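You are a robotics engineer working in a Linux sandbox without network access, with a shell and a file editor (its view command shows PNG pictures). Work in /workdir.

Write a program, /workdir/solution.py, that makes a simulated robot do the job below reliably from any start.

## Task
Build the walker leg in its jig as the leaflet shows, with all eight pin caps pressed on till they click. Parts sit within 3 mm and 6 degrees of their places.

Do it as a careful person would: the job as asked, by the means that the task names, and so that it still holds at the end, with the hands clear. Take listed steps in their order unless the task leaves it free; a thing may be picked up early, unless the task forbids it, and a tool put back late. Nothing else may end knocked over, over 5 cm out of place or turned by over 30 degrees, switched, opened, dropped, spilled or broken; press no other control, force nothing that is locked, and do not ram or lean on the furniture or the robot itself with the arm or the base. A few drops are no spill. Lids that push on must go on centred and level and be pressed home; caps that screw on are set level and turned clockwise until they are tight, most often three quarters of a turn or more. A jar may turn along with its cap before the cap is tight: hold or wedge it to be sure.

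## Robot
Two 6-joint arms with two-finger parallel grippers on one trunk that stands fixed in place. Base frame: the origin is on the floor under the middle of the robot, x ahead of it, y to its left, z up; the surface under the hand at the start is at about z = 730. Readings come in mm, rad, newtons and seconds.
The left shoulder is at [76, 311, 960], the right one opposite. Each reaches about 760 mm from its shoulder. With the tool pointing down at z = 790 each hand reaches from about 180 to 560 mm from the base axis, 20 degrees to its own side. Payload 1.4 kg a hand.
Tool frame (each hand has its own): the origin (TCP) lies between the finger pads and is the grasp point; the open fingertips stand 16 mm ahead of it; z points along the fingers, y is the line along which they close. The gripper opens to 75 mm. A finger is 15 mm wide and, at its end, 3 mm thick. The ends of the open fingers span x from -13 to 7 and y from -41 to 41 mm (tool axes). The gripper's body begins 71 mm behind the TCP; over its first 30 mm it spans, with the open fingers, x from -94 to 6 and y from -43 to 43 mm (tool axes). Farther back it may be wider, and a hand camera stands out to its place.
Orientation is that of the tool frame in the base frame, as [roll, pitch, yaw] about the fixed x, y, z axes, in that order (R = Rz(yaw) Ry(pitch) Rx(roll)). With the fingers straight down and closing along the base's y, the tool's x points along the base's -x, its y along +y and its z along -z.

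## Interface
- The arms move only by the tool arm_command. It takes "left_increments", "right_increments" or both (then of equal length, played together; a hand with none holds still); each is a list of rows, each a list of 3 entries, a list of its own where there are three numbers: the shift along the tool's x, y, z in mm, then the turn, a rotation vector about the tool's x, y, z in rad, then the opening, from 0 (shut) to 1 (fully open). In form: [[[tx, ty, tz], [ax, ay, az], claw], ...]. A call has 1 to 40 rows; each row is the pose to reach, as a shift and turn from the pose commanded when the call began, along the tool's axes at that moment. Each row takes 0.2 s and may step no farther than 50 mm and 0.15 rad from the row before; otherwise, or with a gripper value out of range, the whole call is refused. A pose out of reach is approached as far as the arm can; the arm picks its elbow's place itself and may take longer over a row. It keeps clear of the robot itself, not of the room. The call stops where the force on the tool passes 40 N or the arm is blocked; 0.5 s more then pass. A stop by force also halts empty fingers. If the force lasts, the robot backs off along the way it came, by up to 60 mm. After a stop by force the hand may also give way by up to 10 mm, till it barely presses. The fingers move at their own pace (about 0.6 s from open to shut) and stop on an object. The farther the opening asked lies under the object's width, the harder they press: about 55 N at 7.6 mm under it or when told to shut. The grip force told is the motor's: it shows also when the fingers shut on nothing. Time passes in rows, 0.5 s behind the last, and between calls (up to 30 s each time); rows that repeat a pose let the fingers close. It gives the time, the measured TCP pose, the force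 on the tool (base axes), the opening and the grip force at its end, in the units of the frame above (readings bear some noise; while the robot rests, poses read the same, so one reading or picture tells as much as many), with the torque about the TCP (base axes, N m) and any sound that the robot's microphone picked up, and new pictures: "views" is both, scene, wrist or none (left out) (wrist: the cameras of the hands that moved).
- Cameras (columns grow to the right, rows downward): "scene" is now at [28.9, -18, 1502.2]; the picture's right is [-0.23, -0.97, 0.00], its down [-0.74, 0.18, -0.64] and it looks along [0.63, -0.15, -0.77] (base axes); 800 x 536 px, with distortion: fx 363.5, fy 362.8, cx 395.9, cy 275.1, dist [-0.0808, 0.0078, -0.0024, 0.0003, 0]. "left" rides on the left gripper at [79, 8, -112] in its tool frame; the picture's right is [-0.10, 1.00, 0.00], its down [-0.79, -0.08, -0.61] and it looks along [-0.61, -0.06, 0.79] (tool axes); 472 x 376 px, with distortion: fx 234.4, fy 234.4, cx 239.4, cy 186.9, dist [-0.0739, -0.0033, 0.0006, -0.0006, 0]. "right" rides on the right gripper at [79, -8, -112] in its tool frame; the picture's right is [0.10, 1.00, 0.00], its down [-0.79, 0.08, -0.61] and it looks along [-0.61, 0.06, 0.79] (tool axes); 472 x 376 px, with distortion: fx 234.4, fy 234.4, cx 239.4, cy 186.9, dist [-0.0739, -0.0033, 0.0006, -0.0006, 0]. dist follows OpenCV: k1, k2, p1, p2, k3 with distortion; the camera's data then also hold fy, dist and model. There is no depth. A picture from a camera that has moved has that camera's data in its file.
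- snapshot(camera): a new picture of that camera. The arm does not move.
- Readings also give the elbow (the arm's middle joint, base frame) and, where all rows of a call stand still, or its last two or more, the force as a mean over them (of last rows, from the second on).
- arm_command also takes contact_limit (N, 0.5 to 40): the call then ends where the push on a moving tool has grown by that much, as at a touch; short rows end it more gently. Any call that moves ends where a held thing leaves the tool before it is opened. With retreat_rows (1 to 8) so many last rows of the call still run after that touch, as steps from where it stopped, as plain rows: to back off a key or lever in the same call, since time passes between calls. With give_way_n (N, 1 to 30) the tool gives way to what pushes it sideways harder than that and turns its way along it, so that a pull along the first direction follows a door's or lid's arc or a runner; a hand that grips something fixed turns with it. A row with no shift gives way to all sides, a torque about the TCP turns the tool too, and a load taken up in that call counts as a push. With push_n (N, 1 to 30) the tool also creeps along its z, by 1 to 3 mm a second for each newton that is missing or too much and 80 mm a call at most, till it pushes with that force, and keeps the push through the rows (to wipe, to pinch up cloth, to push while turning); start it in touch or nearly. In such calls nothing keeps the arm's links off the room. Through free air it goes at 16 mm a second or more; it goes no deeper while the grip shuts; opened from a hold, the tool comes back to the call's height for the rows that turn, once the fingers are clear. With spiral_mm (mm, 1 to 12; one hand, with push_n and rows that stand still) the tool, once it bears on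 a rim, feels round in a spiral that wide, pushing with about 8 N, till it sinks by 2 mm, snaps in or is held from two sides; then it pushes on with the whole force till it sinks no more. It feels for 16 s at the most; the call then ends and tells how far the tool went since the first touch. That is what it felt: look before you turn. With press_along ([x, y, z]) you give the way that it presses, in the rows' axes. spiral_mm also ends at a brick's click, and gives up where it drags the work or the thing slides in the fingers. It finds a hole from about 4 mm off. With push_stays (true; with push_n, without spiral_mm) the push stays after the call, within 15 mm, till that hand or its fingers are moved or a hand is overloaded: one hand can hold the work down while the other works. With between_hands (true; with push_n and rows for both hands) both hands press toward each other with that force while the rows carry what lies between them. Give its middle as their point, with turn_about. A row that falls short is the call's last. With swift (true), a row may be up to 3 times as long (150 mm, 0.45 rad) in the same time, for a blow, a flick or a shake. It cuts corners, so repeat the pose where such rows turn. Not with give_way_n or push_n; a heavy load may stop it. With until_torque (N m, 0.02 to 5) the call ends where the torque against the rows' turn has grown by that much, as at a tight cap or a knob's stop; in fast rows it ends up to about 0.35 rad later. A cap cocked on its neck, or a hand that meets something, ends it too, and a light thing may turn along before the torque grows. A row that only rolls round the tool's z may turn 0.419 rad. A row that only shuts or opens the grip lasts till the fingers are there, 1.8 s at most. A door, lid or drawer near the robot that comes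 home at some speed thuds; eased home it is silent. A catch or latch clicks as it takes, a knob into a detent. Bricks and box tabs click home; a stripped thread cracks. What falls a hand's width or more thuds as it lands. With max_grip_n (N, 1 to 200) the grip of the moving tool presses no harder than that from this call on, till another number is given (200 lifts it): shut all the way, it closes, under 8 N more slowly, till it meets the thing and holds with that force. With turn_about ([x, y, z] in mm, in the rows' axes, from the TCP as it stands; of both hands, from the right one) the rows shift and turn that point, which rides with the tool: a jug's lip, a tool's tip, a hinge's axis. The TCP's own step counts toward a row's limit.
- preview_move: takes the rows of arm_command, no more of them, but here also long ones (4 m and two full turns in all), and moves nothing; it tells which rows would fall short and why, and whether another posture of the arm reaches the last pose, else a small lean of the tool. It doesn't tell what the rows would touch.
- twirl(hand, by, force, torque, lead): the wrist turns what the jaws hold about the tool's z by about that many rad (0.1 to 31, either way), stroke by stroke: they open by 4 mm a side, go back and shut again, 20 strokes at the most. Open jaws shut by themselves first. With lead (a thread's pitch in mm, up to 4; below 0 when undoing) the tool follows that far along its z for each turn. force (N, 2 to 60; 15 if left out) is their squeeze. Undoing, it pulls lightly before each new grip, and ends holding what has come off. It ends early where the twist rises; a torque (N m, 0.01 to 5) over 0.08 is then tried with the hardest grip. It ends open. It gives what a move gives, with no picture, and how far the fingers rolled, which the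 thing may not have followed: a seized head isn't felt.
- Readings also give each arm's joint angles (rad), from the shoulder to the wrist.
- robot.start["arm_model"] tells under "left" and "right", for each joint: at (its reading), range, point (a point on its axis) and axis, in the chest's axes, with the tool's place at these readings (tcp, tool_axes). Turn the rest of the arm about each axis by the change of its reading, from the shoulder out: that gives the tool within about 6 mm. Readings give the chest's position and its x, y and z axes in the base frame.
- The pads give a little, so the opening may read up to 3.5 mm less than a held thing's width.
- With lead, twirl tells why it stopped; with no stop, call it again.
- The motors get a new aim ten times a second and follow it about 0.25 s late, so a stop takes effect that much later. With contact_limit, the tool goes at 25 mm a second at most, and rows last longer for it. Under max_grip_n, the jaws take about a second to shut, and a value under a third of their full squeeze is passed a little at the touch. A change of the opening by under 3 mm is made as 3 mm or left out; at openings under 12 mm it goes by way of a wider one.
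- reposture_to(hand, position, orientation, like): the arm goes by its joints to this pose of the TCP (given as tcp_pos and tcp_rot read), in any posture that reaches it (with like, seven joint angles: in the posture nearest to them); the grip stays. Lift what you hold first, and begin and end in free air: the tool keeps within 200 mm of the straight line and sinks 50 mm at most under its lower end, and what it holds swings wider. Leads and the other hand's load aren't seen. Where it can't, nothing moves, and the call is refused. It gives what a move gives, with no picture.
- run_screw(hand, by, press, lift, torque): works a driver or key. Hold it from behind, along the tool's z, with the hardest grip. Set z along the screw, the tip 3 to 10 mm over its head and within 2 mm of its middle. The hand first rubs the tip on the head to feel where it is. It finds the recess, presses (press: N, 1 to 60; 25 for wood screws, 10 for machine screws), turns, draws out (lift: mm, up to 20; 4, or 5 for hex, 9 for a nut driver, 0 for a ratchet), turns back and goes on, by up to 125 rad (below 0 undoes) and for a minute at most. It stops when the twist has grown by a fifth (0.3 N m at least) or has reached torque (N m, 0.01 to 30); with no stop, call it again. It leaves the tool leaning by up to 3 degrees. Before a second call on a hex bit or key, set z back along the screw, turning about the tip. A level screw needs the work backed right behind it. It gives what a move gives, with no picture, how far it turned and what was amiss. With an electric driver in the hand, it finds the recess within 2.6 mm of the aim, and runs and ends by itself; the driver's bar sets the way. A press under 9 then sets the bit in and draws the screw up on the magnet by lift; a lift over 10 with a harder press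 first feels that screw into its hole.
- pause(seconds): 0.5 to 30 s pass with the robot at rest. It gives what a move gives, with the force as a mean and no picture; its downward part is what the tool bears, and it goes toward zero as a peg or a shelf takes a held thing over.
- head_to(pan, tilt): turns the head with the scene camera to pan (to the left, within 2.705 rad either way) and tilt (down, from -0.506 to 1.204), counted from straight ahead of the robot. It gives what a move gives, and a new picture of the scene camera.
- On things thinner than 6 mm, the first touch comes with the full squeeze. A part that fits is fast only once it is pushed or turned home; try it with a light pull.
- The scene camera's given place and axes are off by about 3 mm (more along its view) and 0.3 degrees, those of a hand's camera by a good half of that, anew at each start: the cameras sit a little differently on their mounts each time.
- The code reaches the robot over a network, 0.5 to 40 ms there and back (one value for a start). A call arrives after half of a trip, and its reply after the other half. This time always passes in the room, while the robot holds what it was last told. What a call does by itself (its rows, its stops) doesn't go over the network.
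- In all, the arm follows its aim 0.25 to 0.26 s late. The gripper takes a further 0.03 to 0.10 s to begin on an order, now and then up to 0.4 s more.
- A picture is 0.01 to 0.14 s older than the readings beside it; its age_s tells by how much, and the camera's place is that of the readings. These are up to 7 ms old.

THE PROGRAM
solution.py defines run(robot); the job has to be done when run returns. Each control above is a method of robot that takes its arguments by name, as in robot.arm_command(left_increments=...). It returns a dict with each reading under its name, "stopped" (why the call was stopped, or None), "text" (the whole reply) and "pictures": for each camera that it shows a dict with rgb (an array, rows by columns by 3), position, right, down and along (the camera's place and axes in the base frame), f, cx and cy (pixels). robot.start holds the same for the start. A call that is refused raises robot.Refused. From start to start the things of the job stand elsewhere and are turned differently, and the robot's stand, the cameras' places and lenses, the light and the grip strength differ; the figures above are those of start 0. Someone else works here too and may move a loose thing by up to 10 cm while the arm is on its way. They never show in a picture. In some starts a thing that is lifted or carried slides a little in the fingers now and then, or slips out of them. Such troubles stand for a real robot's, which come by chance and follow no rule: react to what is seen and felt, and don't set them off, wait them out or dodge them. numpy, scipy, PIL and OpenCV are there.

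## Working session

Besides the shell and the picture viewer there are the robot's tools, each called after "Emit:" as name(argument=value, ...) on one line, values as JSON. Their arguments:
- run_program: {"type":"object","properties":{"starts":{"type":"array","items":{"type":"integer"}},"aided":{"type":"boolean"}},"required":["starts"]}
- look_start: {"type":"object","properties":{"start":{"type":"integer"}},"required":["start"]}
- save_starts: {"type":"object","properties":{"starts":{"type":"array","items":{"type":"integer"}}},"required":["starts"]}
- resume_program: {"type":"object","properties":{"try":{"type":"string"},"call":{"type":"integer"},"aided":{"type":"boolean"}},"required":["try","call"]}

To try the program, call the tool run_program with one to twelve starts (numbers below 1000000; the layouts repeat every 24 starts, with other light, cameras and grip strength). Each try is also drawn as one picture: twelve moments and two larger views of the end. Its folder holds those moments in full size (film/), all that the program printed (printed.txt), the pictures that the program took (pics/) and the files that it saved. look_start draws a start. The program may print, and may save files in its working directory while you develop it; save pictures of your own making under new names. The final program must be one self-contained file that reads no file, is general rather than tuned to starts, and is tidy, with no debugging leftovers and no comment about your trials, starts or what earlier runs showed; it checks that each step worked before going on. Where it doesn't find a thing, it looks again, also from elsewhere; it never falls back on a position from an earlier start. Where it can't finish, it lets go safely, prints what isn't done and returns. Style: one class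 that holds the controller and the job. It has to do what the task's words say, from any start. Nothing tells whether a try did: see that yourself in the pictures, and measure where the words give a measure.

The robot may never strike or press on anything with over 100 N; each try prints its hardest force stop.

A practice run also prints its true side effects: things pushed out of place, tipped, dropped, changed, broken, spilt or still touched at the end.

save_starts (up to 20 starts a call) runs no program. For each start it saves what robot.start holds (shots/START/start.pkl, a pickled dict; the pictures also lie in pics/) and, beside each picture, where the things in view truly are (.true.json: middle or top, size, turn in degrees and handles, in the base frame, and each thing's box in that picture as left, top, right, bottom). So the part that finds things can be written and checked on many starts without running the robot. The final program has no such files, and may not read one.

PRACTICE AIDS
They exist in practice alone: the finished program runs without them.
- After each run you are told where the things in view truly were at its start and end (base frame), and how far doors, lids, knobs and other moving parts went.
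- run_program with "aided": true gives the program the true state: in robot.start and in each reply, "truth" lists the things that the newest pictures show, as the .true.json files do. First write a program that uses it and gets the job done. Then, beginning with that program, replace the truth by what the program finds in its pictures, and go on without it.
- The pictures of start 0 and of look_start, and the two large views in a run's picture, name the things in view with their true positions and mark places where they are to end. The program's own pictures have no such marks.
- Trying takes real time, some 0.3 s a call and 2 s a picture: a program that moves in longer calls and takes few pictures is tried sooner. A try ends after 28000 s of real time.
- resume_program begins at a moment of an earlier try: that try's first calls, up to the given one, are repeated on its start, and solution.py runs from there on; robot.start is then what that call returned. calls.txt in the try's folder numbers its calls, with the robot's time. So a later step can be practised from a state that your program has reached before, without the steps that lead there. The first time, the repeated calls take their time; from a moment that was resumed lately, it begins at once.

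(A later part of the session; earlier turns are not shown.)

```bash
cd /workdir && sed -n 1790,2160p solution.py
```

```text
        band = points[np.abs((points - centre) @ np.cross(Z, way)) < 6]
        rear = centre + way * ((band - centre) @ way).min()
        rear[2] = max(band[(band - rear) @ way < 6, 2].min(), heights.min()) + 3
        pushes = [(rear - room * way, rear + shift, 0.0) for room in (10, 18)]
        return pushes + drags if thing.name == 'cap' else drags + pushes

    def plan_shove(self, thing):
        """A touch, with a start and an end, by which the fingertips move a part to where it can be taken; or None."""
        whole, without = self.relief(), self.relief(thing)
        for shift, T in self.shifts(thing, without):
            for start, end, press in self.contacts(thing, shift, T):
                stations = [(start + Z, without), (end + Z, without)] if press else [(start, whole), (end, without)]
                touch = self.plan_touch(self.arms, stations)
                if touch.cost < np.inf:
                    return Record(arm=touch.arm, hand=touch.hand, start=start, end=end, press=press, rest=T)

    # ------------------------------------------------------------ handling

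    def bear(self, arm, grip, steps, point=(0, 0, 0)):
        """Takes what sits at grip in the hand through steps of (its pose, the force it exerts at its point, rows)."""
        aims = [(self.steer(arm, T @ inv(grip), force, apply(T, [point])[0]), rows) for T, force, rows in steps]
        try:
            if not self.play(arm, aims, pressing=True):
                self.play(arm, aims[-1:], pressing=True)
        except Setback:  # a stop against the work does no harm, and what came of it is looked at next
            self.play(arm, [(arm.q, 2)])

    def confirm_hold(self, arm):
        """Gives the part up as fallen if the fingers no longer have it."""
        held = arm.held
        if abs(arm.width - held.width + 1) > 4.5 if held.firm else arm.width < 2:
            for seat in self.seats:  # it may have dropped into the seat that it was meant for, if that is near
                seat.unsure &= norm(gap(self.jig @ seat.T, self.carried(arm))[:2]) < 40
            self.suspect(held.kind, self.carried(arm))
            self.release(arm)
            raise Setback('the %s is not in the fingers as it should be' % held.kind.name)

    def follow(self, arm, thing, spread):
        """Finds a part anew as the hand comes down on it."""
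        view = self.look(arm)
        found = refind(view, thing, spread, self.screens(thing), 0.7)
        if found.merit > CREDIBLE[thing.name] - 0.1:
            thing.T = found.T
        elif not trunk_hides(view.T[:3, 3], thing.T[:3, 3]):
            self.lift(arm, 30)
            raise Setback('the %s is not where it was' % thing.name)

    def shove(self, thing):
        """Shifts a part along the ground with the shut fingertips."""
        plan = self.plan_shove(thing)
        if plan is None:
            return
        arm, tip, planned = plan.arm, inv(plan.hand), thing.T
        self.use(arm)
        arm.claw = 1.0
        self.hover(arm, shifted(plan.hand, plan.start), 40)
        for spread, height, claw in ((5, 25, 1.0), (2, 2 * plan.press, 0.0)):
            self.follow(arm, thing, spread)
            arm.claw, error = claw, gap(planned, thing.T)[:3]
            self.lower(arm, shifted(plan.hand, plan.start + error), height)
        start, end, down = plan.start + error, plan.end + error, -plan.press * Z
        path = along(np.array([np.r_[start[:2], end[2]], end]), 12)
        steps = [(pose(start), down / 3, 4), (pose(path[0]), down, 3)]
        self.bear(arm, tip, steps + [(pose(point), down + unit(end - start), 2) for point in (*path, end)])
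        self.loose = [other for other in self.loose if other is not thing]
        self.expect(thing.kind, plan.rest)
        self.upset.add(thing.name)
        self.lift(arm, 50)

    def pick(self, thing):
        """Takes a loose part in the fingers; one that cannot be taken where it lies is shifted first."""
        failures, thing.evidence, thing.looks = self.failures_at(thing.xy), 0.0, 0
        plan = self.plan_pick(thing) if failures % 4 < 3 else None
        if plan is None:
            self.shunned.append(thing.T)
            if failures:
                self.shove(thing)
            raise Setback('there is no way to take the %s' % thing.name)
        arm, inner = plan.arm, inv(thing.T) @ plan.tool
        self.use(arm)
        arm.claw = 1.0
        self.hover(arm, plan.tool, 30)
        self.shunned.append(plan.tool)
        for spread, height in ((5, 13), (2, 0)):
            self.follow(arm, thing, spread)
            arm.claw = min(1.0, plan.opening / OPEN)
            self.lower(arm, thing.T @ inner, height)
        for again in (True, False):
            off = gap(thing.T @ inner, self.tool(arm))
            if off[2] < 2.2 + (not again) + 3 * plan.makeshift and norm(off[:2]) < 3.5:
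                break
            if not again:
                self.lift(arm, 40)
                raise Setback('the fingers met something beside the %s' % thing.name)
            self.lower(arm, thing.T @ inner, 0)
        if plan.makeshift:  # the fingertips stay on the ground while they close, to get as much of the part as they can
            self.bear(arm, inv(inner), [(thing.T, -2.5 * Z, 4)], inner[:3, 3])
        grip = inv(self.tool(arm)) @ thing.T
        grip[1, 3] = inv(inner)[1, 3]
        self.set_opening(arm, 0, 6)
        self.loose = [other for other in self.loose if other is not thing]
        seen = inv(nudged(arm.mount, arm.error[MOUNT])) @ grip
        arm.held = Record(kind=thing.kind, seen=seen, anchor=seen, width=plan.width, firm=not plan.makeshift,
                          score=0.65, failures=0)
        self.confirm_hold(arm)
        self.shunned.pop()
        self.lift(arm, 40)
        self.confirm_hold(arm)
        view = self.look(arm)
        score = self.check_grip(arm, view, first=True)
        if score > 0.5 and arm.held.firm:  # the part is midway between the fingers, which tells how the camera sits
            middle = apply(arm.held.seen @ inner, [PAD])
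            self.learn(arm, lambda error, _: apply(nudged(arm.mount, error[MOUNT]), middle)[:, 1], np.array([[0.25]]))

    def release(self, arm):
        """Takes the load off the part, opens the fingers and lifts them clear."""
        held, arm.held = arm.held, None
        self.play(arm, [(arm.q, 2)])
        self.set_opening(arm, max(held.width, arm.width) + TIGHT_PLAY + 1, 5)
        self.lift(arm, 50)

    def lay_down(self, arm, plan):
        """Sets the held part down on the board and lets go."""
        kind = arm.held.kind
        self.hover(arm, plan.place @ inv(self.grip(arm)), 28)
        self.check_grip(arm, self.look(arm))
        for height in (10, -3):
            self.lower(arm, plan.place @ inv(self.grip(arm)), height)
        self.regrasps += 1
        self.expect(kind, plan.rest)
        self.release(arm)

    def deliver(self, arm):
        """Takes the held part to its seat, or to where it can be gripped better."""
        held = arm.held
        for seat in self.seats:
            seat.unsure = False
        hold = arm, inv(self.grip(arm))[None], np.array([held.width]), np.zeros(1)
        direct = held.firm and held.failures < (2 if held.kind.name == 'cap' else 3)
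        plan = self.route(held.kind, [hold], self.relief(), direct)
        if plan is None:
            self.put_aside(arm)
        elif plan.seat is None:
            self.lay_down(arm, plan)
        else:
            self.insert(arm, plan.seat, plan.place)

    def put_aside(self, arm):
        """Sets the held part down, however it is held, on the nearest free spot."""
        kind, T = arm.held.kind, self.carried(arm)
        spots = self.spots(self.relief(), kind)
        places = spots @ resting(kind.body, T[:3, :3])
        place = places[np.minimum(posture_cost(arm.side, arm.error, places @ inv(self.grip(arm)), 45), 1e3).argmin()]
        self.upset.add(kind.name)
        self.lay_down(arm, Record(place=shifted(place, 1.5 * Z), rest=place))

    # ------------------------------------------------------------ fitting

    def line_up(self, arm, first):
        """Brings the held part to just over a pose in the jig's frame, by sight of both."""
        for _ in range(2):
            self.hover(arm, self.jig @ first @ inv(self.grip(arm)), 26)
            for height in (13, 5):
                self.lower(arm, self.jig @ first @ inv(self.grip(arm)), height)
                self.confirm_hold(arm)
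                view = self.look(arm)
                seen = self.sight_jig(arm, view) or self.sight_jig(arm, view, search=True)
                self.check_grip(arm, view)
                if not seen and view.matched < 0.3:
                    break
            else:
                return
            self.lift(arm, 30)
            self.regain_jig(arm)
        self.shunned.append(self.jig @ first @ inv(self.grip(arm)))
        raise Setback('the jig cannot be seen from over the seat')

    def insert(self, arm, seat, place):
        """Puts the held part into a seat, where it is to have a pose in the jig's frame."""
        held, entry = arm.held, ENTRIES[seat.name]
        firsts = np.array([first_touch(place, entry.depth, way) for way in entry.ways])
        k = (np.minimum(posture_cost(arm.side, arm.error, self.jig @ firsts @ inv(self.grip(arm)), 40), 50)
             + [2 * seat.tried.count(i) for i in range(len(firsts))]).argmin()
        seat.tried.append(k)
        seat.aimed, seat.unsure, self.heard = place, True, ''
        self.line_up(arm, firsts[k])
        way, first, home = entry.ways[k], self.jig @ firsts[k], self.jig @ place
        if way is STRAIGHT:
            steps = [(shifted(first, -2 * Z), 0 * Z, 3), (shifted(first, -2 * Z), -1.5 * Z, 2)]
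            steps += [(shifted(first, -4 * Z), d - 2 * Z, 2) for d in (X, Y, -X, -Y)] + [(home, -3 * Z, 3)]
        else:
            side, down = home[:3, :3] @ way.toward, shifted(first, -3 * Z)
            within, home = shifted(first, 3.5 * side - 3.5 * Z), shifted(home, max(entry.depth - 9, 0) * Z)
            steps = [(down, 0 * Z, 3), (down, -1.5 * Z, 2), (within, 2.5 * side - 1.5 * Z, 5),
                     (within, 2.5 * side - 1.5 * Z, 1), (home, 1.5 * side - 3 * Z, 5)]
        steps += [(home, -entry.push * Z, 3), (home, -entry.push * Z, 1), (home, -2 * Z, 3)]
        self.bear(arm, self.grip(arm), steps, way.low)
        self.jig_doubt = self.jig_doubt + [0.5, 0.5, 1e-5]
        self.confirm_hold(arm)
        view = self.look(arm)
        self.sight_jig(arm, view)
        self.check_grip(arm, view)
        off = gap(self.jig @ place, self.carried(arm))
        tilt = 0.13 if seat.name in ('cap', 'sole') else 0.05
        sunk = off[2] < entry.home and norm(off[:2]) < 3.5 and norm(off[3:5]) < tilt
        if seat.name == 'cap' and (sunk or 'snap' in self.heard):
            sunk = self.click(arm, self.grip(arm), self.carried(arm)) or sunk
        if not sunk:
            held.failures += 1
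            self.shunned.append(home @ inv(self.grip(arm)))
            self.lift(arm, entry.depth + 20)
            raise Setback('the %s did not go in' % seat.name)
        self.release(arm)

    def click(self, arm, grip, T):
        """Presses what sits at grip in the hand, and is now at T, down harder and harder until a cap clicks."""
        for force in CLICK_FORCES:
            if 'snap' not in self.heard:
                self.bear(arm, grip, [(T, -force * Z, 7), (T, -force * Z, 2), (T, -2 * Z, 5)])
        return 'snap' in self.heard

    def poke(self, arm, point, force):
        """Presses down on a point with the tips of the shut fingers; with no force given, until a cap clicks."""
        touch = self.plan_touch([arm], [(point + 6 * Z, self.relief())])
        if touch.cost == np.inf:
            return
        arm.claw, T, tip = 0.0, pose(point), inv(touch.hand)
        self.hover(arm, T @ inv(tip), 22)
        jig = self.jig
        self.sight_jig(arm, self.look(arm))
        T = self.jig @ inv(jig) @ T
        for height in (12, 5):
            self.lower(arm, T @ inv(tip), height)
        self.bear(arm, tip, [(T, -1 * Z, 4), (T, -(force or 4) * Z, 5), (T, -(force or 4) * Z, 2), (T, -2 * Z, 3)])
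        if not force:
            self.click(arm, tip, T)
        self.lift(arm, 50)
        self.set_opening(arm, OPEN, 4)

    def judge(self, view, name, place):
        """Fits a part at its seat; the find tells whether it sits as it should."""
        body, home = SHAPES[name], self.jig @ place
        others = [(other, self.jig @ T) for other, T in self.built if T is not place]
        starts = [home, shifted(home, 5 * Z)] + [shifted(home, 10 * Z)] * (ENTRIES[name].depth > 10)
        prior = belief((2, 2, 4), 0.01 if name == 'cap' else 0.05)
        fits = [fit(view, [(body, np.eye(4))], T, prior, (4, 3) + FINE, others) for T in starts]
        found = max(fits, key=lambda f: f.score + 0.04 * (f is fits[0]))
        telling = sole_before_foot(view, self.jig) if name == 'sole' else silhouette(view, [(body, found.T)], -1)
        off, colours = gap(home, found.T), tints(view.rgb[telling & view.free])
        found.coloured = likeness(colours, name).sum() >= (0.6 if name in ('cap', 'sole') else 0.12) * len(colours)
        found.there = found.score > max(CREDIBLE[name], 0.4) and norm(off[:2]) < 5 and found.coloured
        corners_off = norm(apply(found.T, body.hull) - apply(home, body.hull)).max()
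        found.seated = found.there and len(colours) > 7 and norm(off[:3]) < 2.8 and corners_off < 3.8
        return found

    def secure(self, seat):
        """Checks a part that was let go at its seat, and presses it home if it needs that."""
        arm, place = self.busy, seat.aimed
        kind, cap, views = self.kinds[seat.name], seat.name == 'cap', []
        for attempt in range(4):
            if cap and 'snap' in self.heard:
                break
            if attempt < 2:
                views.append(self.look(arm))
                self.sight_jig(arm, views[-1])
            else:
                views.append(self.look_at((self.jig @ place)[:2, 3], 215, views) or views[-1])
            found = self.judge(views[-1], seat.name, place)
            if found.seated and attempt >= {'cap': 3, 'sole': 1}.get(seat.name, 0):
                self.unheard += cap
                break
            if attempt % 2 == 0 and (found.there or seat.name == 'sole' and found.coloured):
                top = (2, -13, 16) if seat.name == 'sole' else kind.centre * [1, 1, 2]
                self.poke(self.busy, apply(found.T if found.there else self.jig @ place, [top])[0], None if cap else 6)
        else:
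            seat.unsure = False
            self.suspect(kind, found.T)
            if found.there:
                self.expect(kind, found.T)
            self.audits.add(0)  # what the part rests on may have moved
            raise Setback('the %s does not sit right' % seat.name)
        seat.place, seat.unsure, self.heard, self.regrasps = place, False, '', 0

    def audit(self):
        """Looks whether the blocks, the sole and the links are still in place; opens the seat of one that is not."""
        for seat in self.seats:
            seat.checked = seat.place is None or seat.name == 'cap'
        views = []
        while len(views) < 4 and (doubted := [seat for seat in self.seats if not seat.checked]):
            view = self.look_at(np.mean([(self.jig @ seat.place)[:2, 3] for seat in doubted], 0), 240, views)
            if view is None:
                return
            if view.matched < 0.3:
                self.regain_jig(self.busy)
            views.append(view)
            for seat in doubted:
                found = self.judge(view, seat.name, seat.place)
                seat.checked = found.there and found.count > 25 and norm(gap(self.jig @ seat.place, found.T)[:3]) < 3.5
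        for seat in self.seats:
            if not seat.checked:
                seat.place, seat.unsure = None, True
                self.secure(seat)

    # ------------------------------------------------------------ the job

    def recover(self):
        """After a setback: gets the working hand clear and finds out whether it still has its part."""
        arm = self.busy
        try:
            if arm and arm.held:
                self.set_opening(arm, 0)
                self.confirm_hold(arm)
            if arm and self.tool(arm)[2, 3] < BOARD + 60:
                self.lift(arm, 45)
        except (Setback, self.robot.Refused):
            pass

    def step(self, name):
        """One step toward filling a seat of a kind."""
        held = self.busy and self.busy.held
        if self.jig is None:
            self.survey()
        elif held:
            (self.deliver if held.kind.name == name else self.put_aside)(self.busy)
        elif unsure := [seat for seat in self.seats if seat.unsure]:
            self.secure(unsure[0])
        else:
            thing = self.find(name)
            if name == 'cap' and ('cap' in self.upset or abs(thing.T[2, 3] - BOARD) > 3):
                self.examine(thing)
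            self.pick(thing)

    def build(self):
        """Fills the seats in the leaflet's order, with a check before the links, before the caps and at the end."""
        most = 0
        while self.patience > 0 and self.regrasps < 9:
            filled = next((i for i, seat in enumerate(self.seats) if seat.place is None), len(self.seats))
            if len(self.built) > most:
                most, self.patience = len(self.built), PATIENCE
            try:
                if due := {count for count in self.audits if count <= filled}:
                    self.audit()
                    self.audits -= due
                elif filled < len(self.seats):
                    self.step(self.seats[filled].name)
                else:
                    return
            except (Setback, self.robot.Refused, ValueError) as setback:  # the last: a plan had nothing to go on
                print('Setback: %s.' % setback)
                self.patience -= 1
                self.recover()

    def finish(self):
        """Sets down whatever is still held, takes the hands away and tells what is not done."""
        for arm in self.arms:
            for action in (self.put_aside, self.put_aside, self.release, self.park, self.park):
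                try:
                    if arm.held or action == self.park:
                        action(arm)
                except (Setback, self.robot.Refused, ValueError):
                    self.recover()
        missing = [seat.name for seat in self.seats if seat.place is None] + ['the click of a cap'] * self.unheard
        print('Not done: %s.' % ', '.join(missing) if missing else 'The leg is built and all eight caps clicked.')


def run(robot):
    """Does the job."""
    builder = LegBuilder(robot)
    builder.build()
    builder.finish()
```

Emit:
run_program(starts=[72,73,75,76,77,78,82,83,84,85,87,88])

```text
start 72: the program ran to its end; ended at 872 s after 474 calls; force stops 0; side effects: none; picture: runs/035_start72/film.png
truly, at the start (base frame, mm): leg jig middle [442.0, -42.0, 751.0], turned -90.0 degrees; hip block middle [335.0, 77.0, 758.0], turned 4.0 degrees; knee block middle [649.0, 297.0, 756.0], turned 85.0 degrees; foot block middle [628.0, 142.0, 758.0], turned 134.0 degrees; foot sole middle [527.0, 194.0, 750.0], turned 15.0 degrees; thigh link middle [377.0, 289.0, 746.0], turned -168.0 degrees; thigh link middle [464.0, 197.0, 746.0], turned -92.0 degrees; shin link middle [380.0, 201.0, 746.0], turned -140.0 degrees; shin link middle [571.0, -203.0, 746.0], turned -116.0 degrees; pin cap middle [634.0, -219.0, 748.0], turned 152.0 degrees; pin cap middle [525.0, -125.0, 748.0], turned 178.0 degrees; pin cap middle [494.0, -234.0, 748.0], turned -1.0 degrees; pin cap middle [527.0, 84.0, 748.0], turned 103.0 degrees; pin cap middle [580.0, -287.0, 748.0], turned 31.0 degrees; pin cap middle [591.0, -331.0, 748.0], turned 89.0 degrees; pin cap middle [547.0, 2.0, 748.0], turned 53.0 degrees
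truly, at the end (base frame, mm): leg jig middle [442.0, -42.0, 751.0], turned -90.0 degrees; hip block middle [431.0, 60.0, 771.0], turned -89.0 degrees; knee block middle [457.0, -38.0, 771.0], turned -90.0 degrees; foot block middle [444.0, -148.0, 771.0], turned -90.0 degrees; foot sole middle [444.0, -168.0, 763.0], turned -90.0 degrees; thigh link middle [461.0, 12.0, 775.0], turned 111.0 degrees; thigh link middle [428.0, 12.0, 775.0], turned 111.0 degrees; shin link middle [428.0, -96.0, 775.0], turned -107.0 degrees; shin link middle [461.0, -96.0, 775.0], turned -107.0 degrees; pin cap middle [414.0, -139.0, 785.0], turned 63.0 degrees; pin cap middle [448.0, -139.0, 785.0], turned 91.0 degrees; pin cap middle [440.0, -53.0, 785.0], turned 47.0 degrees; pin cap middle [448.0, 47.0, 785.0], turned -46.0 degrees; pin cap middle [474.0, -53.0, 785.0], turned 51.0 degrees; pin cap middle [414.0, 47.0, 785.0], turned 0.0 degrees; pin cap middle [474.0, -23.0, 785.0], turned 112.0 degrees
Setback: the knee is not where it was.
Setback: the thigh did not go in.
The leg is built and all eight caps clicked.

start 73: the program ran to its end; ended at 787 s after 455 calls; force stops 0; side effects: none; picture: runs/035_start73/film.png
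truly, at the start (base frame, mm): leg jig middle [442.0, 8.0, 751.0], turned -90.0 degrees; hip block middle [541.0, 208.0, 758.0], turned -106.0 degrees; knee block middle [621.0, 272.0, 758.0], turned -177.0 degrees; foot block middle [550.0, 351.0, 758.0], turned 76.0 degrees; foot sole middle [612.0, -8.0, 750.0], turned -63.0 degrees; thigh link middle [344.0, 110.0, 746.0], turned -71.0 degrees; thigh link middle [449.0, 351.0, 746.0], turned 38.0 degrees; shin link middle [433.0, 253.0, 746.0], turned -85.0 degrees; shin link middle [485.0, -337.0, 746.0], turned 13.0 degrees; pin cap middle [576.0, 48.0, 748.0], turned -121.0 degrees; pin cap middle [311.0, -230.0, 736.0], turned -179.0 degrees; pin cap middle [547.0, -68.0, 748.0], turned -34.0 degrees; pin cap middle [376.0, -300.0, 748.0], turned -139.0 degrees; pin cap middle [636.0, -196.0, 748.0], turned -136.0 degrees; pin cap middle [356.0, -339.0, 748.0], turned -46.0 degrees; pin cap middle [590.0, -162.0, 748.0], turned -115.0 degrees
truly, at the end (base frame, mm): leg jig middle [442.0, 8.0, 751.0], turned -90.0 degrees; hip block middle [431.0, 111.0, 771.0], turned -89.0 degrees; knee block middle [457.0, 12.0, 771.0], turned 90.0 degrees; foot block middle [443.0, -98.0, 771.0], turned -91.0 degrees; foot sole middle [444.0, -118.0, 763.0], turned -91.0 degrees; thigh link middle [428.0, 62.0, 775.0], turned -70.0 degrees; thigh link middle [461.0, 62.0, 775.0], turned -70.0 degrees; shin link middle [427.0, -46.0, 775.0], turned -107.0 degrees; shin link middle [461.0, -46.0, 775.0], turned 73.0 degrees; pin cap middle [448.0, 97.0, 785.0], turned 155.0 degrees; pin cap middle [414.0, -89.0, 785.0], turned 105.0 degrees; pin cap middle [448.0, -89.0, 785.0], turned -19.0 degrees; pin cap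 middle [474.0, -3.0, 785.0], turned 134.0 degrees; pin cap middle [414.0, 97.0, 785.0], turned -149.0 degrees; pin cap middle [440.0, -3.0, 785.0], turned -106.0 degrees; pin cap middle [440.0, 27.0, 785.0], turned -87.0 degrees
Setback: the sole is not where it was.
The leg is built and all eight caps clicked.

start 75: the program ran to its end; ended at 129 s after 62 calls; force stops 0; side effects: none; picture: runs/035_start75/film.png
truly, at the start (base frame, mm): leg jig middle [342.0, 0.0, 751.0], turned -84.0 degrees; hip block middle [532.0, 105.0, 758.0], turned -58.0 degrees; knee block middle [596.0, 293.0, 757.0], turned -35.0 degrees; foot block middle [266.0, 220.0, 758.0], turned -32.0 degrees; foot sole middle [556.0, -17.0, 750.0], turned -68.0 degrees; thigh link middle [281.0, 320.0, 746.0], turned 13.0 degrees; thigh link middle [473.0, 203.0, 746.0], turned -83.0 degrees; shin link middle [472.0, 335.0, 746.0], turned -178.0 degrees; shin link middle [541.0, -97.0, 746.0], turned 25.0 degrees; pin cap middle [262.0, -309.0, 736.0], turned -1.0 degrees; pin cap middle [455.0, -40.0, 748.0], turned 51.0 degrees; pin cap middle [322.0, -339.0, 748.0], turned -117.0 degrees; pin cap middle [362.0, -308.0, 748.0], turned 146.0 degrees; pin cap middle [533.0, -222.0, 748.0], turned -32.0 degrees; pin cap middle [293.0, -191.0, 748.0], turned 73.0 degrees; pin cap middle [516.0, -282.0, 748.0], turned 40.0 degrees
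truly, at the end (base frame, mm): leg jig middle [342.0, 0.0, 751.0], turned -84.0 degrees; hip block middle [532.0, 105.0, 758.0], turned -58.0 degrees; knee block middle [596.0, 293.0, 757.0], turned -35.0 degrees; foot block middle [266.0, 220.0, 758.0], turned -32.0 degrees; foot sole middle [556.0, -17.0, 750.0], turned -68.0 degrees; thigh link middle [281.0, 320.0, 746.0], turned 13.0 degrees; thigh link middle [473.0, 203.0, 746.0], turned -83.0 degrees; shin link middle [472.0, 335.0, 746.0], turned -178.0 degrees; shin link middle [541.0, -97.0, 746.0], turned 25.0 degrees; pin cap middle [262.0, -309.0, 736.0], turned -1.0 degrees; pin cap middle [455.0, -40.0, 748.0], turned 51.0 degrees; pin cap middle [322.0, -339.0, 748.0], turned -117.0 degrees; pin cap middle [362.0, -308.0, 748.0], turned 146.0 degrees; pin cap middle [533.0, -222.0, 748.0], turned -32.0 degrees; pin cap middle [293.0, -191.0, 748.0], turned 73.0 degrees; pin cap middle [516.0, -282.0, 748.0], turned 40.0 degrees
Setback: the jig was not found.
Setback: the jig was not found.
Setback: the jig was not found.
Setback: the jig was not found.
Setback: the jig was not found.
Setback: the jig was not found.
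Setback: the jig was not found.
Setback: the jig was not found.
Setback: the jig was not found.
Setback: the jig was not found.
Setback: the jig was not found.
Setback: the jig was not found.
Setback: the jig was not found.
Setback: the jig was not found.
Setback: the jig was not found.
Setback: the jig was not found.
Setback: the jig was not found.
Setback: the jig was not found.
Setback: the jig was not found.
Setback: the jig was not found.
Not done: hip, knee, foot, sole, thigh, thigh, shin, shin, cap, cap, cap, cap, cap, cap, cap, cap.

start 76: the program ran to its end; ended at 844 s after 503 calls; force stops 0; side effects: none; picture: runs/035_start76/film.png
truly, at the start (base frame, mm): leg jig middle [392.0, -92.0, 751.0], turned -90.0 degrees; hip block middle [480.0, 281.0, 753.0], turned -102.0 degrees; knee block middle [557.0, 141.0, 758.0], turned -100.0 degrees; foot block middle [568.0, 2.0, 758.0], turned -119.0 degrees; foot sole middle [423.0, -349.0, 750.0], turned 124.0 degrees; thigh link middle [288.0, 147.0, 746.0], turned 64.0 degrees; thigh link middle [370.0, 231.0, 746.0], turned 4.0 degrees; shin link middle [462.0, 177.0, 746.0], turned 79.0 degrees; shin link middle [532.0, -219.0, 746.0], turned 61.0 degrees; pin cap middle [259.0, -368.0, 736.0], turned 177.0 degrees; pin cap middle [294.0, -411.0, 748.0], turned -155.0 degrees; pin cap middle [525.0, -292.0, 748.0], turned 33.0 degrees; pin cap middle [530.0, -392.0, 748.0], turned -33.0 degrees; pin cap middle [587.0, -166.0, 748.0], turned 74.0 degrees; pin cap middle [284.0, -248.0, 748.0], turned 120.0 degrees; pin cap middle [331.0, -459.0, 736.0], turned -52.0 degrees
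truly, at the end (base frame, mm): leg jig middle [392.0, -92.0, 751.0], turned -90.0 degrees; hip block middle [381.0, 11.0, 771.0], turned -90.0 degrees; knee block middle [407.0, -88.0, 771.0], turned -89.0 degrees; foot block middle [394.0, -198.0, 771.0], turned -91.0 degrees; foot sole middle [394.0, -218.0, 763.0], turned -91.0 degrees; thigh link middle [377.0, -38.0, 775.0], turned -70.0 degrees; thigh link middle [411.0, -38.0, 775.0], turned -70.0 degrees; shin link middle [377.0, -146.0, 775.0], turned 73.0 degrees; shin link middle [411.0, -146.0, 775.0], turned 73.0 degrees; pin cap middle [398.0, -189.0, 785.0], turned 132.0 degrees; pin cap middle [390.0, -103.0, 785.0], turned -49.0 degrees; pin cap middle [398.0, -3.0, 785.0], turned 80.0 degrees; pin cap middle [390.0, -73.0, 785.0], turned 162.0 degrees; pin cap middle [364.0, -3.0, 785.0], turned 14.0 degrees; pin cap middle [364.0, -189.0, 785.0], turned 120.0 degrees; pin cap middle [424.0, -103.0, 785.0], turned 174.0 degrees
Setback: the sole did not go in.
Setback: the cap did not go in.
Setback: the cap did not go in.
The leg is built and all eight caps clicked.

start 77: the program ran to its end; ended at 786 s after 472 calls; force stops 0; side effects: none; picture: runs/035_start77/film.png
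truly, at the start (base frame, mm): leg jig middle [392.0, -92.0, 751.0], turned -90.0 degrees; hip block middle [440.0, 119.0, 758.0], turned -95.0 degrees; knee block middle [553.0, 128.0, 758.0], turned 30.0 degrees; foot block middle [554.0, 10.0, 758.0], turned -122.0 degrees; foot sole middle [430.0, -372.0, 750.0], turned -149.0 degrees; thigh link middle [334.0, 241.0, 746.0], turned 174.0 degrees; thigh link middle [426.0, 277.0, 743.0], turned -72.0 degrees; shin link middle [272.0, 141.0, 746.0], turned -75.0 degrees; shin link middle [554.0, -339.0, 746.0], turned -70.0 degrees; pin cap middle [307.0, -230.0, 748.0], turned 67.0 degrees; pin cap middle [501.0, -148.0, 748.0], turned -22.0 degrees; pin cap middle [345.0, -399.0, 748.0], turned 25.0 degrees; pin cap middle [270.0, -386.0, 748.0], turned -164.0 degrees; pin cap middle [301.0, -201.0, 748.0], turned -7.0 degrees; pin cap middle [529.0, -415.0, 748.0], turned -111.0 degrees; pin cap middle [319.0, -338.0, 748.0], turned 178.0 degrees
truly, at the end (base frame, mm): leg jig middle [392.0, -92.0, 751.0], turned -90.0 degrees; hip block middle [382.0, 10.0, 771.0], turned -90.0 degrees; knee block middle [407.0, -88.0, 771.0], turned 90.0 degrees; foot block middle [393.0, -198.0, 771.0], turned -90.0 degrees; foot sole middle [394.0, -218.0, 763.0], turned -91.0 degrees; thigh link middle [411.0, -38.0, 775.0], turned 110.0 degrees; thigh link middle [377.0, -38.0, 775.0], turned 110.0 degrees; shin link middle [377.0, -146.0, 775.0], turned -107.0 degrees; shin link middle [411.0, -146.0, 775.0], turned -107.0 degrees; pin cap middle [390.0, -103.0, 785.0], turned -97.0 degrees; pin cap middle [424.0, -73.0, 785.0], turned -6.0 degrees; pin cap middle [398.0, -3.0, 785.0], turned -47.0 degrees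; pin cap middle [424.0, -103.0, 785.0], turned 60.0 degrees; pin cap middle [390.0, -73.0, 785.0], turned -126.0 degrees; pin cap middle [364.0, -3.0, 785.0], turned 148.0 degrees; pin cap middle [398.0, -189.0, 785.0], turned -62.0 degrees
Setback: the cap did not go in.
Setback: the cap did not go in.
Setback: the cap did not go in.
The leg is built and all eight caps clicked.

start 78: the program ran to its end; ended at 894 s after 497 calls; force stops 0; side effects: none; picture: runs/035_start78/film.png
truly, at the start (base frame, mm): leg jig middle [442.0, -42.0, 751.0], turned -90.0 degrees; hip block middle [515.0, 326.0, 754.0], turned 179.0 degrees; knee block middle [549.0, 219.0, 758.0], turned -7.0 degrees; foot block middle [652.0, 0.0, 754.0], turned -7.0 degrees; foot sole middle [634.0, 108.0, 750.0], turned 6.0 degrees; thigh link middle [291.0, 252.0, 734.0], turned 87.0 degrees; thigh link middle [530.0, 147.0, 746.0], turned 23.0 degrees; shin link middle [333.0, 110.0, 746.0], turned -75.0 degrees; shin link middle [503.0, -325.0, 746.0], turned 163.0 degrees; pin cap middle [553.0, -151.0, 748.0], turned -146.0 degrees; pin cap middle [343.0, -118.0, 748.0], turned -98.0 degrees; pin cap middle [617.0, -332.0, 748.0], turned 136.0 degrees; pin cap middle [616.0, -148.0, 748.0], turned -143.0 degrees; pin cap middle [524.0, -375.0, 748.0], turned -97.0 degrees; pin cap middle [352.0, -188.0, 748.0], turned 64.0 degrees; pin cap middle [549.0, -92.0, 748.0], turned -143.0 degrees
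truly, at the end (base frame, mm): leg jig middle [442.0, -42.0, 751.0], turned -90.0 degrees; hip block middle [431.0, 61.0, 771.0], turned -89.0 degrees; knee block middle [457.0, -38.0, 771.0], turned 90.0 degrees; foot block middle [443.0, -148.0, 771.0], turned -90.0 degrees; foot sole middle [444.0, -168.0, 763.0], turned -90.0 degrees; thigh link middle [461.0, 12.0, 775.0], turned 110.0 degrees; thigh link middle [427.0, 12.0, 775.0], turned -70.0 degrees; shin link middle [461.0, -96.0, 775.0], turned -107.0 degrees; shin link middle [427.0, -96.0, 775.0], turned -107.0 degrees; pin cap middle [474.0, -53.0, 785.0], turned -128.0 degrees; pin cap middle [440.0, -23.0, 785.0], turned 109.0 degrees; pin cap middle [414.0, 47.0, 785.0], turned 106.0 degrees; pin cap middle [448.0, 48.0, 785.0], turned -174.0 degrees; pin cap middle [448.0, -139.0, 785.0], turned 146.0 degrees; pin cap middle [440.0, -53.0, 785.0], turned -88.0 degrees; pin cap middle [474.0, -23.0, 785.0], turned -128.0 degrees
Setback: the sole did not go in.
Setback: the cap did not go in.
Setback: the cap did not go in.
Setback: the cap did not go in.
The leg is built and all eight caps clicked.

start 82: the program ran to its end; ended at 1029 s after 601 calls; force stops 0; side effects: none; picture: runs/035_start82/film.png
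truly, at the start (base frame, mm): leg jig middle [442.0, -92.0, 751.0], turned -90.0 degrees; hip block middle [331.0, 36.0, 758.0], turned 50.0 degrees; knee block middle [572.0, 139.0, 758.0], turned -119.0 degrees; foot block middle [584.0, 19.0, 758.0], turned -86.0 degrees; foot sole middle [535.0, -191.0, 750.0], turned -169.0 degrees; thigh link middle [335.0, 175.0, 746.0], turned 40.0 degrees; thigh link middle [459.0, 111.0, 746.0], turned 172.0 degrees; shin link middle [466.0, 268.0, 744.0], turned 50.0 degrees; shin link middle [543.0, -413.0, 746.0], turned -151.0 degrees; pin cap middle [500.0, -309.0, 748.0], turned 169.0 degrees; pin cap middle [306.0, -456.0, 736.0], turned -51.0 degrees; pin cap middle [365.0, -271.0, 748.0], turned 168.0 degrees; pin cap middle [354.0, -453.0, 736.0], turned 124.0 degrees; pin cap middle [579.0, -341.0, 748.0], turned -11.0 degrees; pin cap middle [452.0, -459.0, 736.0], turned 63.0 degrees; pin cap middle [613.0, -243.0, 748.0], turned -29.0 degrees
truly, at the end (base frame, mm): leg jig middle [442.0, -92.0, 751.0], turned -90.0 degrees; hip block middle [431.0, 10.0, 771.0], turned -90.0 degrees; knee block middle [457.0, -88.0, 771.0], turned -90.0 degrees; foot block middle [444.0, -198.0, 771.0], turned -89.0 degrees; foot sole middle [444.0, -218.0, 763.0], turned -89.0 degrees; thigh link middle [461.0, -38.0, 775.0], turned 110.0 degrees; thigh link middle [427.0, -38.0, 775.0], turned 110.0 degrees; shin link middle [461.0, -146.0, 775.0], turned -107.0 degrees; shin link middle [427.0, -146.0, 775.0], turned -107.0 degrees; pin cap middle [414.0, -3.0, 785.0], turned 54.0 degrees; pin cap middle [440.0, -103.0, 785.0], turned 173.0 degrees; pin cap middle [448.0, -3.0, 785.0], turned -134.0 degrees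; pin cap middle [440.0, -73.0, 785.0], turned -102.0 degrees; pin cap middle [474.0, -103.0, 785.0], turned 22.0 degrees; pin cap middle [414.0, -189.0, 785.0], turned -118.0 degrees; pin cap middle [448.0, -189.0, 785.0], turned -145.0 degrees
Setback: stopped in row 4 (right hand): the held thing left the tool; the commanded pose is now the measured one.
Setback: the thigh did not go in.
Setback: the thigh did not go in.
Setback: the thigh did not go in.
Setback: the thigh did not go in.
Setback: the shin did not go in.
Setback: the cap did not go in.
Setback: the cap did not go in.
Setback: the cap is not where it was.
The leg is built and all eight caps clicked.

start 83: the program ran to its end; ended at 814 s after 478 calls; force stops 0; side effects: none; picture: runs/035_start83/film.png
truly, at the start (base frame, mm): leg jig middle [442.0, -42.0, 751.0], turned -90.0 degrees; hip block middle [514.0, 327.0, 754.0], turned 170.0 degrees; knee block middle [597.0, 289.0, 758.0], turned 166.0 degrees; foot block middle [562.0, 34.0, 758.0], turned 86.0 degrees; foot sole middle [581.0, -82.0, 750.0], turned -136.0 degrees; thigh link middle [370.0, 184.0, 746.0], turned -52.0 degrees; thigh link middle [348.0, 299.0, 746.0], turned -4.0 degrees; shin link middle [519.0, 207.0, 746.0], turned -91.0 degrees; shin link middle [410.0, -400.0, 741.0], turned 169.0 degrees; pin cap middle [639.0, -325.0, 748.0], turned 74.0 degrees; pin cap middle [346.0, -155.0, 748.0], turned 42.0 degrees; pin cap middle [652.0, -41.0, 736.0], turned -83.0 degrees; pin cap middle [490.0, -309.0, 748.0], turned 74.0 degrees; pin cap middle [525.0, -350.0, 748.0], turned 105.0 degrees; pin cap middle [492.0, -246.0, 748.0], turned 144.0 degrees; green project board middle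 [480.0, -40.0, 736.0], turned -90.0 degrees
truly, at the end (base frame, mm): leg jig middle [442.0, -42.0, 751.0], turned -90.0 degrees; hip block middle [431.0, 60.0, 771.0], turned -90.0 degrees; knee block middle [457.0, -38.0, 771.0], turned 91.0 degrees; foot block middle [444.0, -148.0, 771.0], turned -90.0 degrees; foot sole middle [444.0, -168.0, 763.0], turned -90.0 degrees; thigh link middle [461.0, 12.0, 775.0], turned -70.0 degrees; thigh link middle [427.0, 12.0, 775.0], turned -70.0 degrees; shin link middle [427.0, -96.0, 775.0], turned 73.0 degrees; shin link middle [461.0, -96.0, 775.0], turned -106.0 degrees; pin cap middle [448.0, 47.0, 785.0], turned 168.0 degrees; pin cap middle [474.0, -23.0, 785.0], turned 100.0 degrees; pin cap middle [448.0, -139.0, 785.0], turned -61.0 degrees; pin cap middle [414.0, 47.0, 785.0], turned -128.0 degrees; pin cap middle [440.0, -53.0, 785.0], turned -166.0 degrees; pin cap middle [440.0, -23.0, 785.0], turned -165.0 degrees; pin cap middle [474.0, -53.0, 785.0], turned -93.0 degrees
truly, parts that move: brown mailer right front ear turns from 90 (shut) to 0 (open) degrees: -0 at the start, -0 to -0 on the way, -0 at the end
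Setback: the cap did not go in.
The leg is built and all eight caps clicked.

start 84: the program ran to its end; ended at 982 s after 549 calls; force stops 0; side effects: none; picture: runs/035_start84/film.png
truly, at the start (base frame, mm): leg jig middle [442.0, 8.0, 751.0], turned -90.0 degrees; hip block middle [452.0, 241.0, 758.0], turned 140.0 degrees; knee block middle [615.0, 300.0, 758.0], turned 23.0 degrees; foot block middle [619.0, 113.0, 758.0], turned -70.0 degrees; foot sole middle [578.0, -51.0, 750.0], turned 97.0 degrees; thigh link middle [387.0, 338.0, 746.0], turned 131.0 degrees; thigh link middle [336.0, 76.0, 746.0], turned 128.0 degrees; shin link middle [303.0, 319.0, 737.0], turned -86.0 degrees; shin link middle [538.0, -327.0, 746.0], turned 79.0 degrees; pin cap middle [537.0, -139.0, 748.0], turned 26.0 degrees; pin cap middle [488.0, -287.0, 748.0], turned -74.0 degrees; pin cap middle [472.0, -348.0, 736.0], turned -80.0 degrees; pin cap middle [324.0, -43.0, 748.0], turned 179.0 degrees; pin cap middle [344.0, -335.0, 748.0], turned -111.0 degrees; pin cap middle [472.0, -251.0, 748.0], turned 53.0 degrees; pin cap middle [580.0, -145.0, 748.0], turned -167.0 degrees
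truly, at the end (base frame, mm): leg jig middle [442.0, 8.0, 751.0], turned -90.0 degrees; hip block middle [431.0, 111.0, 771.0], turned -90.0 degrees; knee block middle [457.0, 12.0, 771.0], turned -90.0 degrees; foot block middle [444.0, -99.0, 771.0], turned -91.0 degrees; foot sole middle [444.0, -118.0, 763.0], turned -91.0 degrees; thigh link middle [427.0, 62.0, 775.0], turned 110.0 degrees; thigh link middle [461.0, 62.0, 775.0], turned 110.0 degrees; shin link middle [427.0, -46.0, 775.0], turned -107.0 degrees; shin link middle [461.0, -47.0, 775.0], turned -107.0 degrees; pin cap middle [414.0, -89.0, 785.0], turned -75.0 degrees; pin cap middle [448.0, -90.0, 785.0], turned 23.0 degrees; pin cap middle [474.0, 27.0, 785.0], turned 115.0 degrees; pin cap middle [448.0, 97.0, 785.0], turned 82.0 degrees; pin cap middle [440.0, 27.0, 785.0], turned 40.0 degrees; pin cap middle [414.0, 97.0, 785.0], turned 142.0 degrees; pin cap middle [440.0, -3.0, 785.0], turned -20.0 degrees
Setback: the cap did not go in.
Setback: the cap did not go in.
The leg is built and all eight caps clicked.

start 85: the program ran to its end; ended at 1140 s after 419 calls; force stops 0; side effects: none; picture: runs/035_start85/film.png
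truly, at the start (base frame, mm): leg jig middle [442.0, 8.0, 751.0], turned -90.0 degrees; hip block middle [615.0, 382.0, 752.0], turned 94.0 degrees; knee block middle [630.0, 115.0, 758.0], turned -135.0 degrees; foot block middle [326.0, 96.0, 758.0], turned 15.0 degrees; foot sole middle [613.0, -47.0, 750.0], turned 78.0 degrees; thigh link middle [365.0, 299.0, 746.0], turned 53.0 degrees; thigh link middle [509.0, 208.0, 746.0], turned 148.0 degrees; shin link middle [489.0, 359.0, 746.0], turned -21.0 degrees; shin link middle [558.0, -191.0, 746.0], turned 4.0 degrees; pin cap middle [321.0, -323.0, 748.0], turned 173.0 degrees; pin cap middle [451.0, -300.0, 748.0], turned 26.0 degrees; pin cap middle [639.0, -232.0, 748.0], turned 136.0 degrees; pin cap middle [534.0, -306.0, 748.0], turned 142.0 degrees; pin cap middle [601.0, -154.0, 748.0], turned 34.0 degrees; pin cap middle [489.0, -318.0, 748.0], turned -62.0 degrees; pin cap middle [366.0, -246.0, 748.0], turned 166.0 degrees
truly, at the end (base frame, mm): leg jig middle [442.0, 8.0, 751.0], turned -90.0 degrees; hip block middle [431.0, 110.0, 771.0], turned -90.0 degrees; knee block middle [457.0, 12.0, 771.0], turned -90.0 degrees; foot block middle [444.0, -98.0, 771.0], turned -90.0 degrees; foot sole middle [429.0, -262.0, 753.0], turned 21.0 degrees; thigh link middle [365.0, 299.0, 746.0], turned 53.0 degrees; thigh link middle [509.0, 208.0, 746.0], turned 148.0 degrees; shin link middle [489.0, 359.0, 746.0], turned -21.0 degrees; shin link middle [558.0, -191.0, 746.0], turned 4.0 degrees; pin cap middle [321.0, -323.0, 748.0], turned 173.0 degrees; pin cap middle [639.0, -232.0, 748.0], turned 136.0 degrees; pin cap middle [534.0, -306.0, 748.0], turned 142.0 degrees; pin cap middle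 [601.0, -154.0, 748.0], turned 35.0 degrees; pin cap middle [489.0, -318.0, 748.0], turned -62.0 degrees; pin cap middle [366.0, -246.0, 748.0], turned 166.0 degrees; pin cap middle [364.0, -285.0, 748.0], turned -69.0 degrees
Setback: no sole was found.
Setback: no sole was found.
Setback: no sole was found.
Setback: no sole was found.
Not done: sole, thigh, thigh, shin, shin, cap, cap, cap, cap, cap, cap, cap, cap.

start 87: the program ran to its end; ended at 875 s after 497 calls; force stops 0; side effects: none; picture: runs/035_start87/film.png
truly, at the start (base frame, mm): leg jig middle [331.0, -13.0, 751.0], turned 91.0 degrees; hip block middle [328.0, 319.0, 756.0], turned 137.0 degrees; knee block middle [511.0, 173.0, 758.0], turned 70.0 degrees; foot block middle [484.0, 69.0, 758.0], turned -86.0 degrees; foot sole middle [534.0, -238.0, 750.0], turned -91.0 degrees; thigh link middle [463.0, 303.0, 746.0], turned 3.0 degrees; thigh link middle [323.0, 190.0, 746.0], turned -126.0 degrees; shin link middle [223.0, 157.0, 746.0], turned 122.0 degrees; shin link middle [432.0, -87.0, 746.0], turned 102.0 degrees; pin cap middle [509.0, -134.0, 748.0], turned 137.0 degrees; pin cap middle [386.0, -262.0, 748.0], turned -130.0 degrees; pin cap middle [400.0, -378.0, 748.0], turned -80.0 degrees; pin cap middle [233.0, -301.0, 748.0], turned -24.0 degrees; pin cap middle [229.0, -59.0, 748.0], turned -114.0 degrees; pin cap middle [262.0, -211.0, 748.0], turned -56.0 degrees; pin cap middle [365.0, -327.0, 748.0], turned -112.0 degrees
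truly, at the end (base frame, mm): leg jig middle [331.0, -13.0, 751.0], turned 91.0 degrees; hip block middle [343.0, -116.0, 771.0], turned 91.0 degrees; knee block middle [316.0, -18.0, 771.0], turned -89.0 degrees; foot block middle [328.0, 93.0, 771.0], turned 91.0 degrees; foot sole middle [327.0, 113.0, 763.0], turned 91.0 degrees; thigh link middle [312.0, -67.0, 775.0], turned -69.0 degrees; thigh link middle [346.0, -67.0, 775.0], turned -69.0 degrees; shin link middle [345.0, 41.0, 775.0], turned 74.0 degrees; shin link middle [311.0, 40.0, 775.0], turned 74.0 degrees; pin cap middle [299.0, -33.0, 785.0], turned -13.0 degrees; pin cap middle [299.0, -3.0, 785.0], turned -22.0 degrees; pin cap middle [326.0, -103.0, 785.0], turned 31.0 degrees; pin cap middle [333.0, -2.0, 785.0], turned 171.0 degrees; pin cap middle [324.0, 83.0, 785.0], turned 75.0 degrees; pin cap middle [333.0, -32.0, 785.0], turned -24.0 degrees; pin cap middle [360.0, -102.0, 785.0], turned 29.0 degrees
Setback: the foot is not where it was.
Setback: the cap did not go in.
Setback: the cap did not go in.
Setback: the cap did not go in.
The leg is built and all eight caps clicked.

start 88: the program ran to its end; ended at 826 s after 501 calls; force stops 0; side effects: none; picture: runs/035_start88/film.png
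truly, at the start (base frame, mm): leg jig middle [392.0, 8.0, 751.0], turned -90.0 degrees; hip block middle [524.0, 265.0, 758.0], turned -117.0 degrees; knee block middle [537.0, 382.0, 753.0], turned 131.0 degrees; foot block middle [523.0, 71.0, 758.0], turned -55.0 degrees; foot sole middle [510.0, -97.0, 750.0], turned -122.0 degrees; thigh link middle [257.0, 122.0, 734.0], turned -98.0 degrees; thigh link middle [342.0, 236.0, 746.0], turned 43.0 degrees; shin link middle [349.0, 361.0, 746.0], turned 125.0 degrees; shin link middle [493.0, -208.0, 746.0], turned -63.0 degrees; pin cap middle [299.0, -3.0, 748.0], turned -128.0 degrees; pin cap middle [320.0, -338.0, 748.0], turned -49.0 degrees; pin cap middle [300.0, -74.0, 748.0], turned 168.0 degrees; pin cap middle [261.0, -31.0, 736.0], turned 16.0 degrees; pin cap middle [300.0, -176.0, 748.0], turned 58.0 degrees; pin cap middle [410.0, -358.0, 736.0], turned 43.0 degrees; pin cap middle [463.0, -317.0, 748.0], turned -36.0 degrees
truly, at the end (base frame, mm): leg jig middle [392.0, 8.0, 751.0], turned -90.0 degrees; hip block middle [382.0, 110.0, 771.0], turned -90.0 degrees; knee block middle [407.0, 12.0, 771.0], turned 90.0 degrees; foot block middle [394.0, -99.0, 771.0], turned -90.0 degrees; foot sole middle [394.0, -119.0, 763.0], turned -90.0 degrees; thigh link middle [378.0, 62.0, 775.0], turned -70.0 degrees; thigh link middle [411.0, 62.0, 775.0], turned -70.0 degrees; shin link middle [411.0, -46.0, 775.0], turned -107.0 degrees; shin link middle [377.0, -46.0, 775.0], turned 74.0 degrees; pin cap middle [399.0, 97.0, 785.0], turned -173.0 degrees; pin cap middle [399.0, -90.0, 785.0], turned -4.0 degrees; pin cap middle [390.0, 27.0, 785.0], turned 50.0 degrees; pin cap middle [424.0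, 27.0, 785.0], turned 159.0 degrees; pin cap middle [365.0, 97.0, 785.0], turned -179.0 degrees; pin cap middle [424.0, -3.0, 785.0], turned -33.0 degrees; pin cap middle [365.0, -89.0, 785.0], turned 58.0 degrees
Setback: the thigh did not go in.
Setback: the cap did not go in.
Setback: the cap did not go in.
Setback: the cap did not go in.
The leg is built and all eight caps clicked.
```

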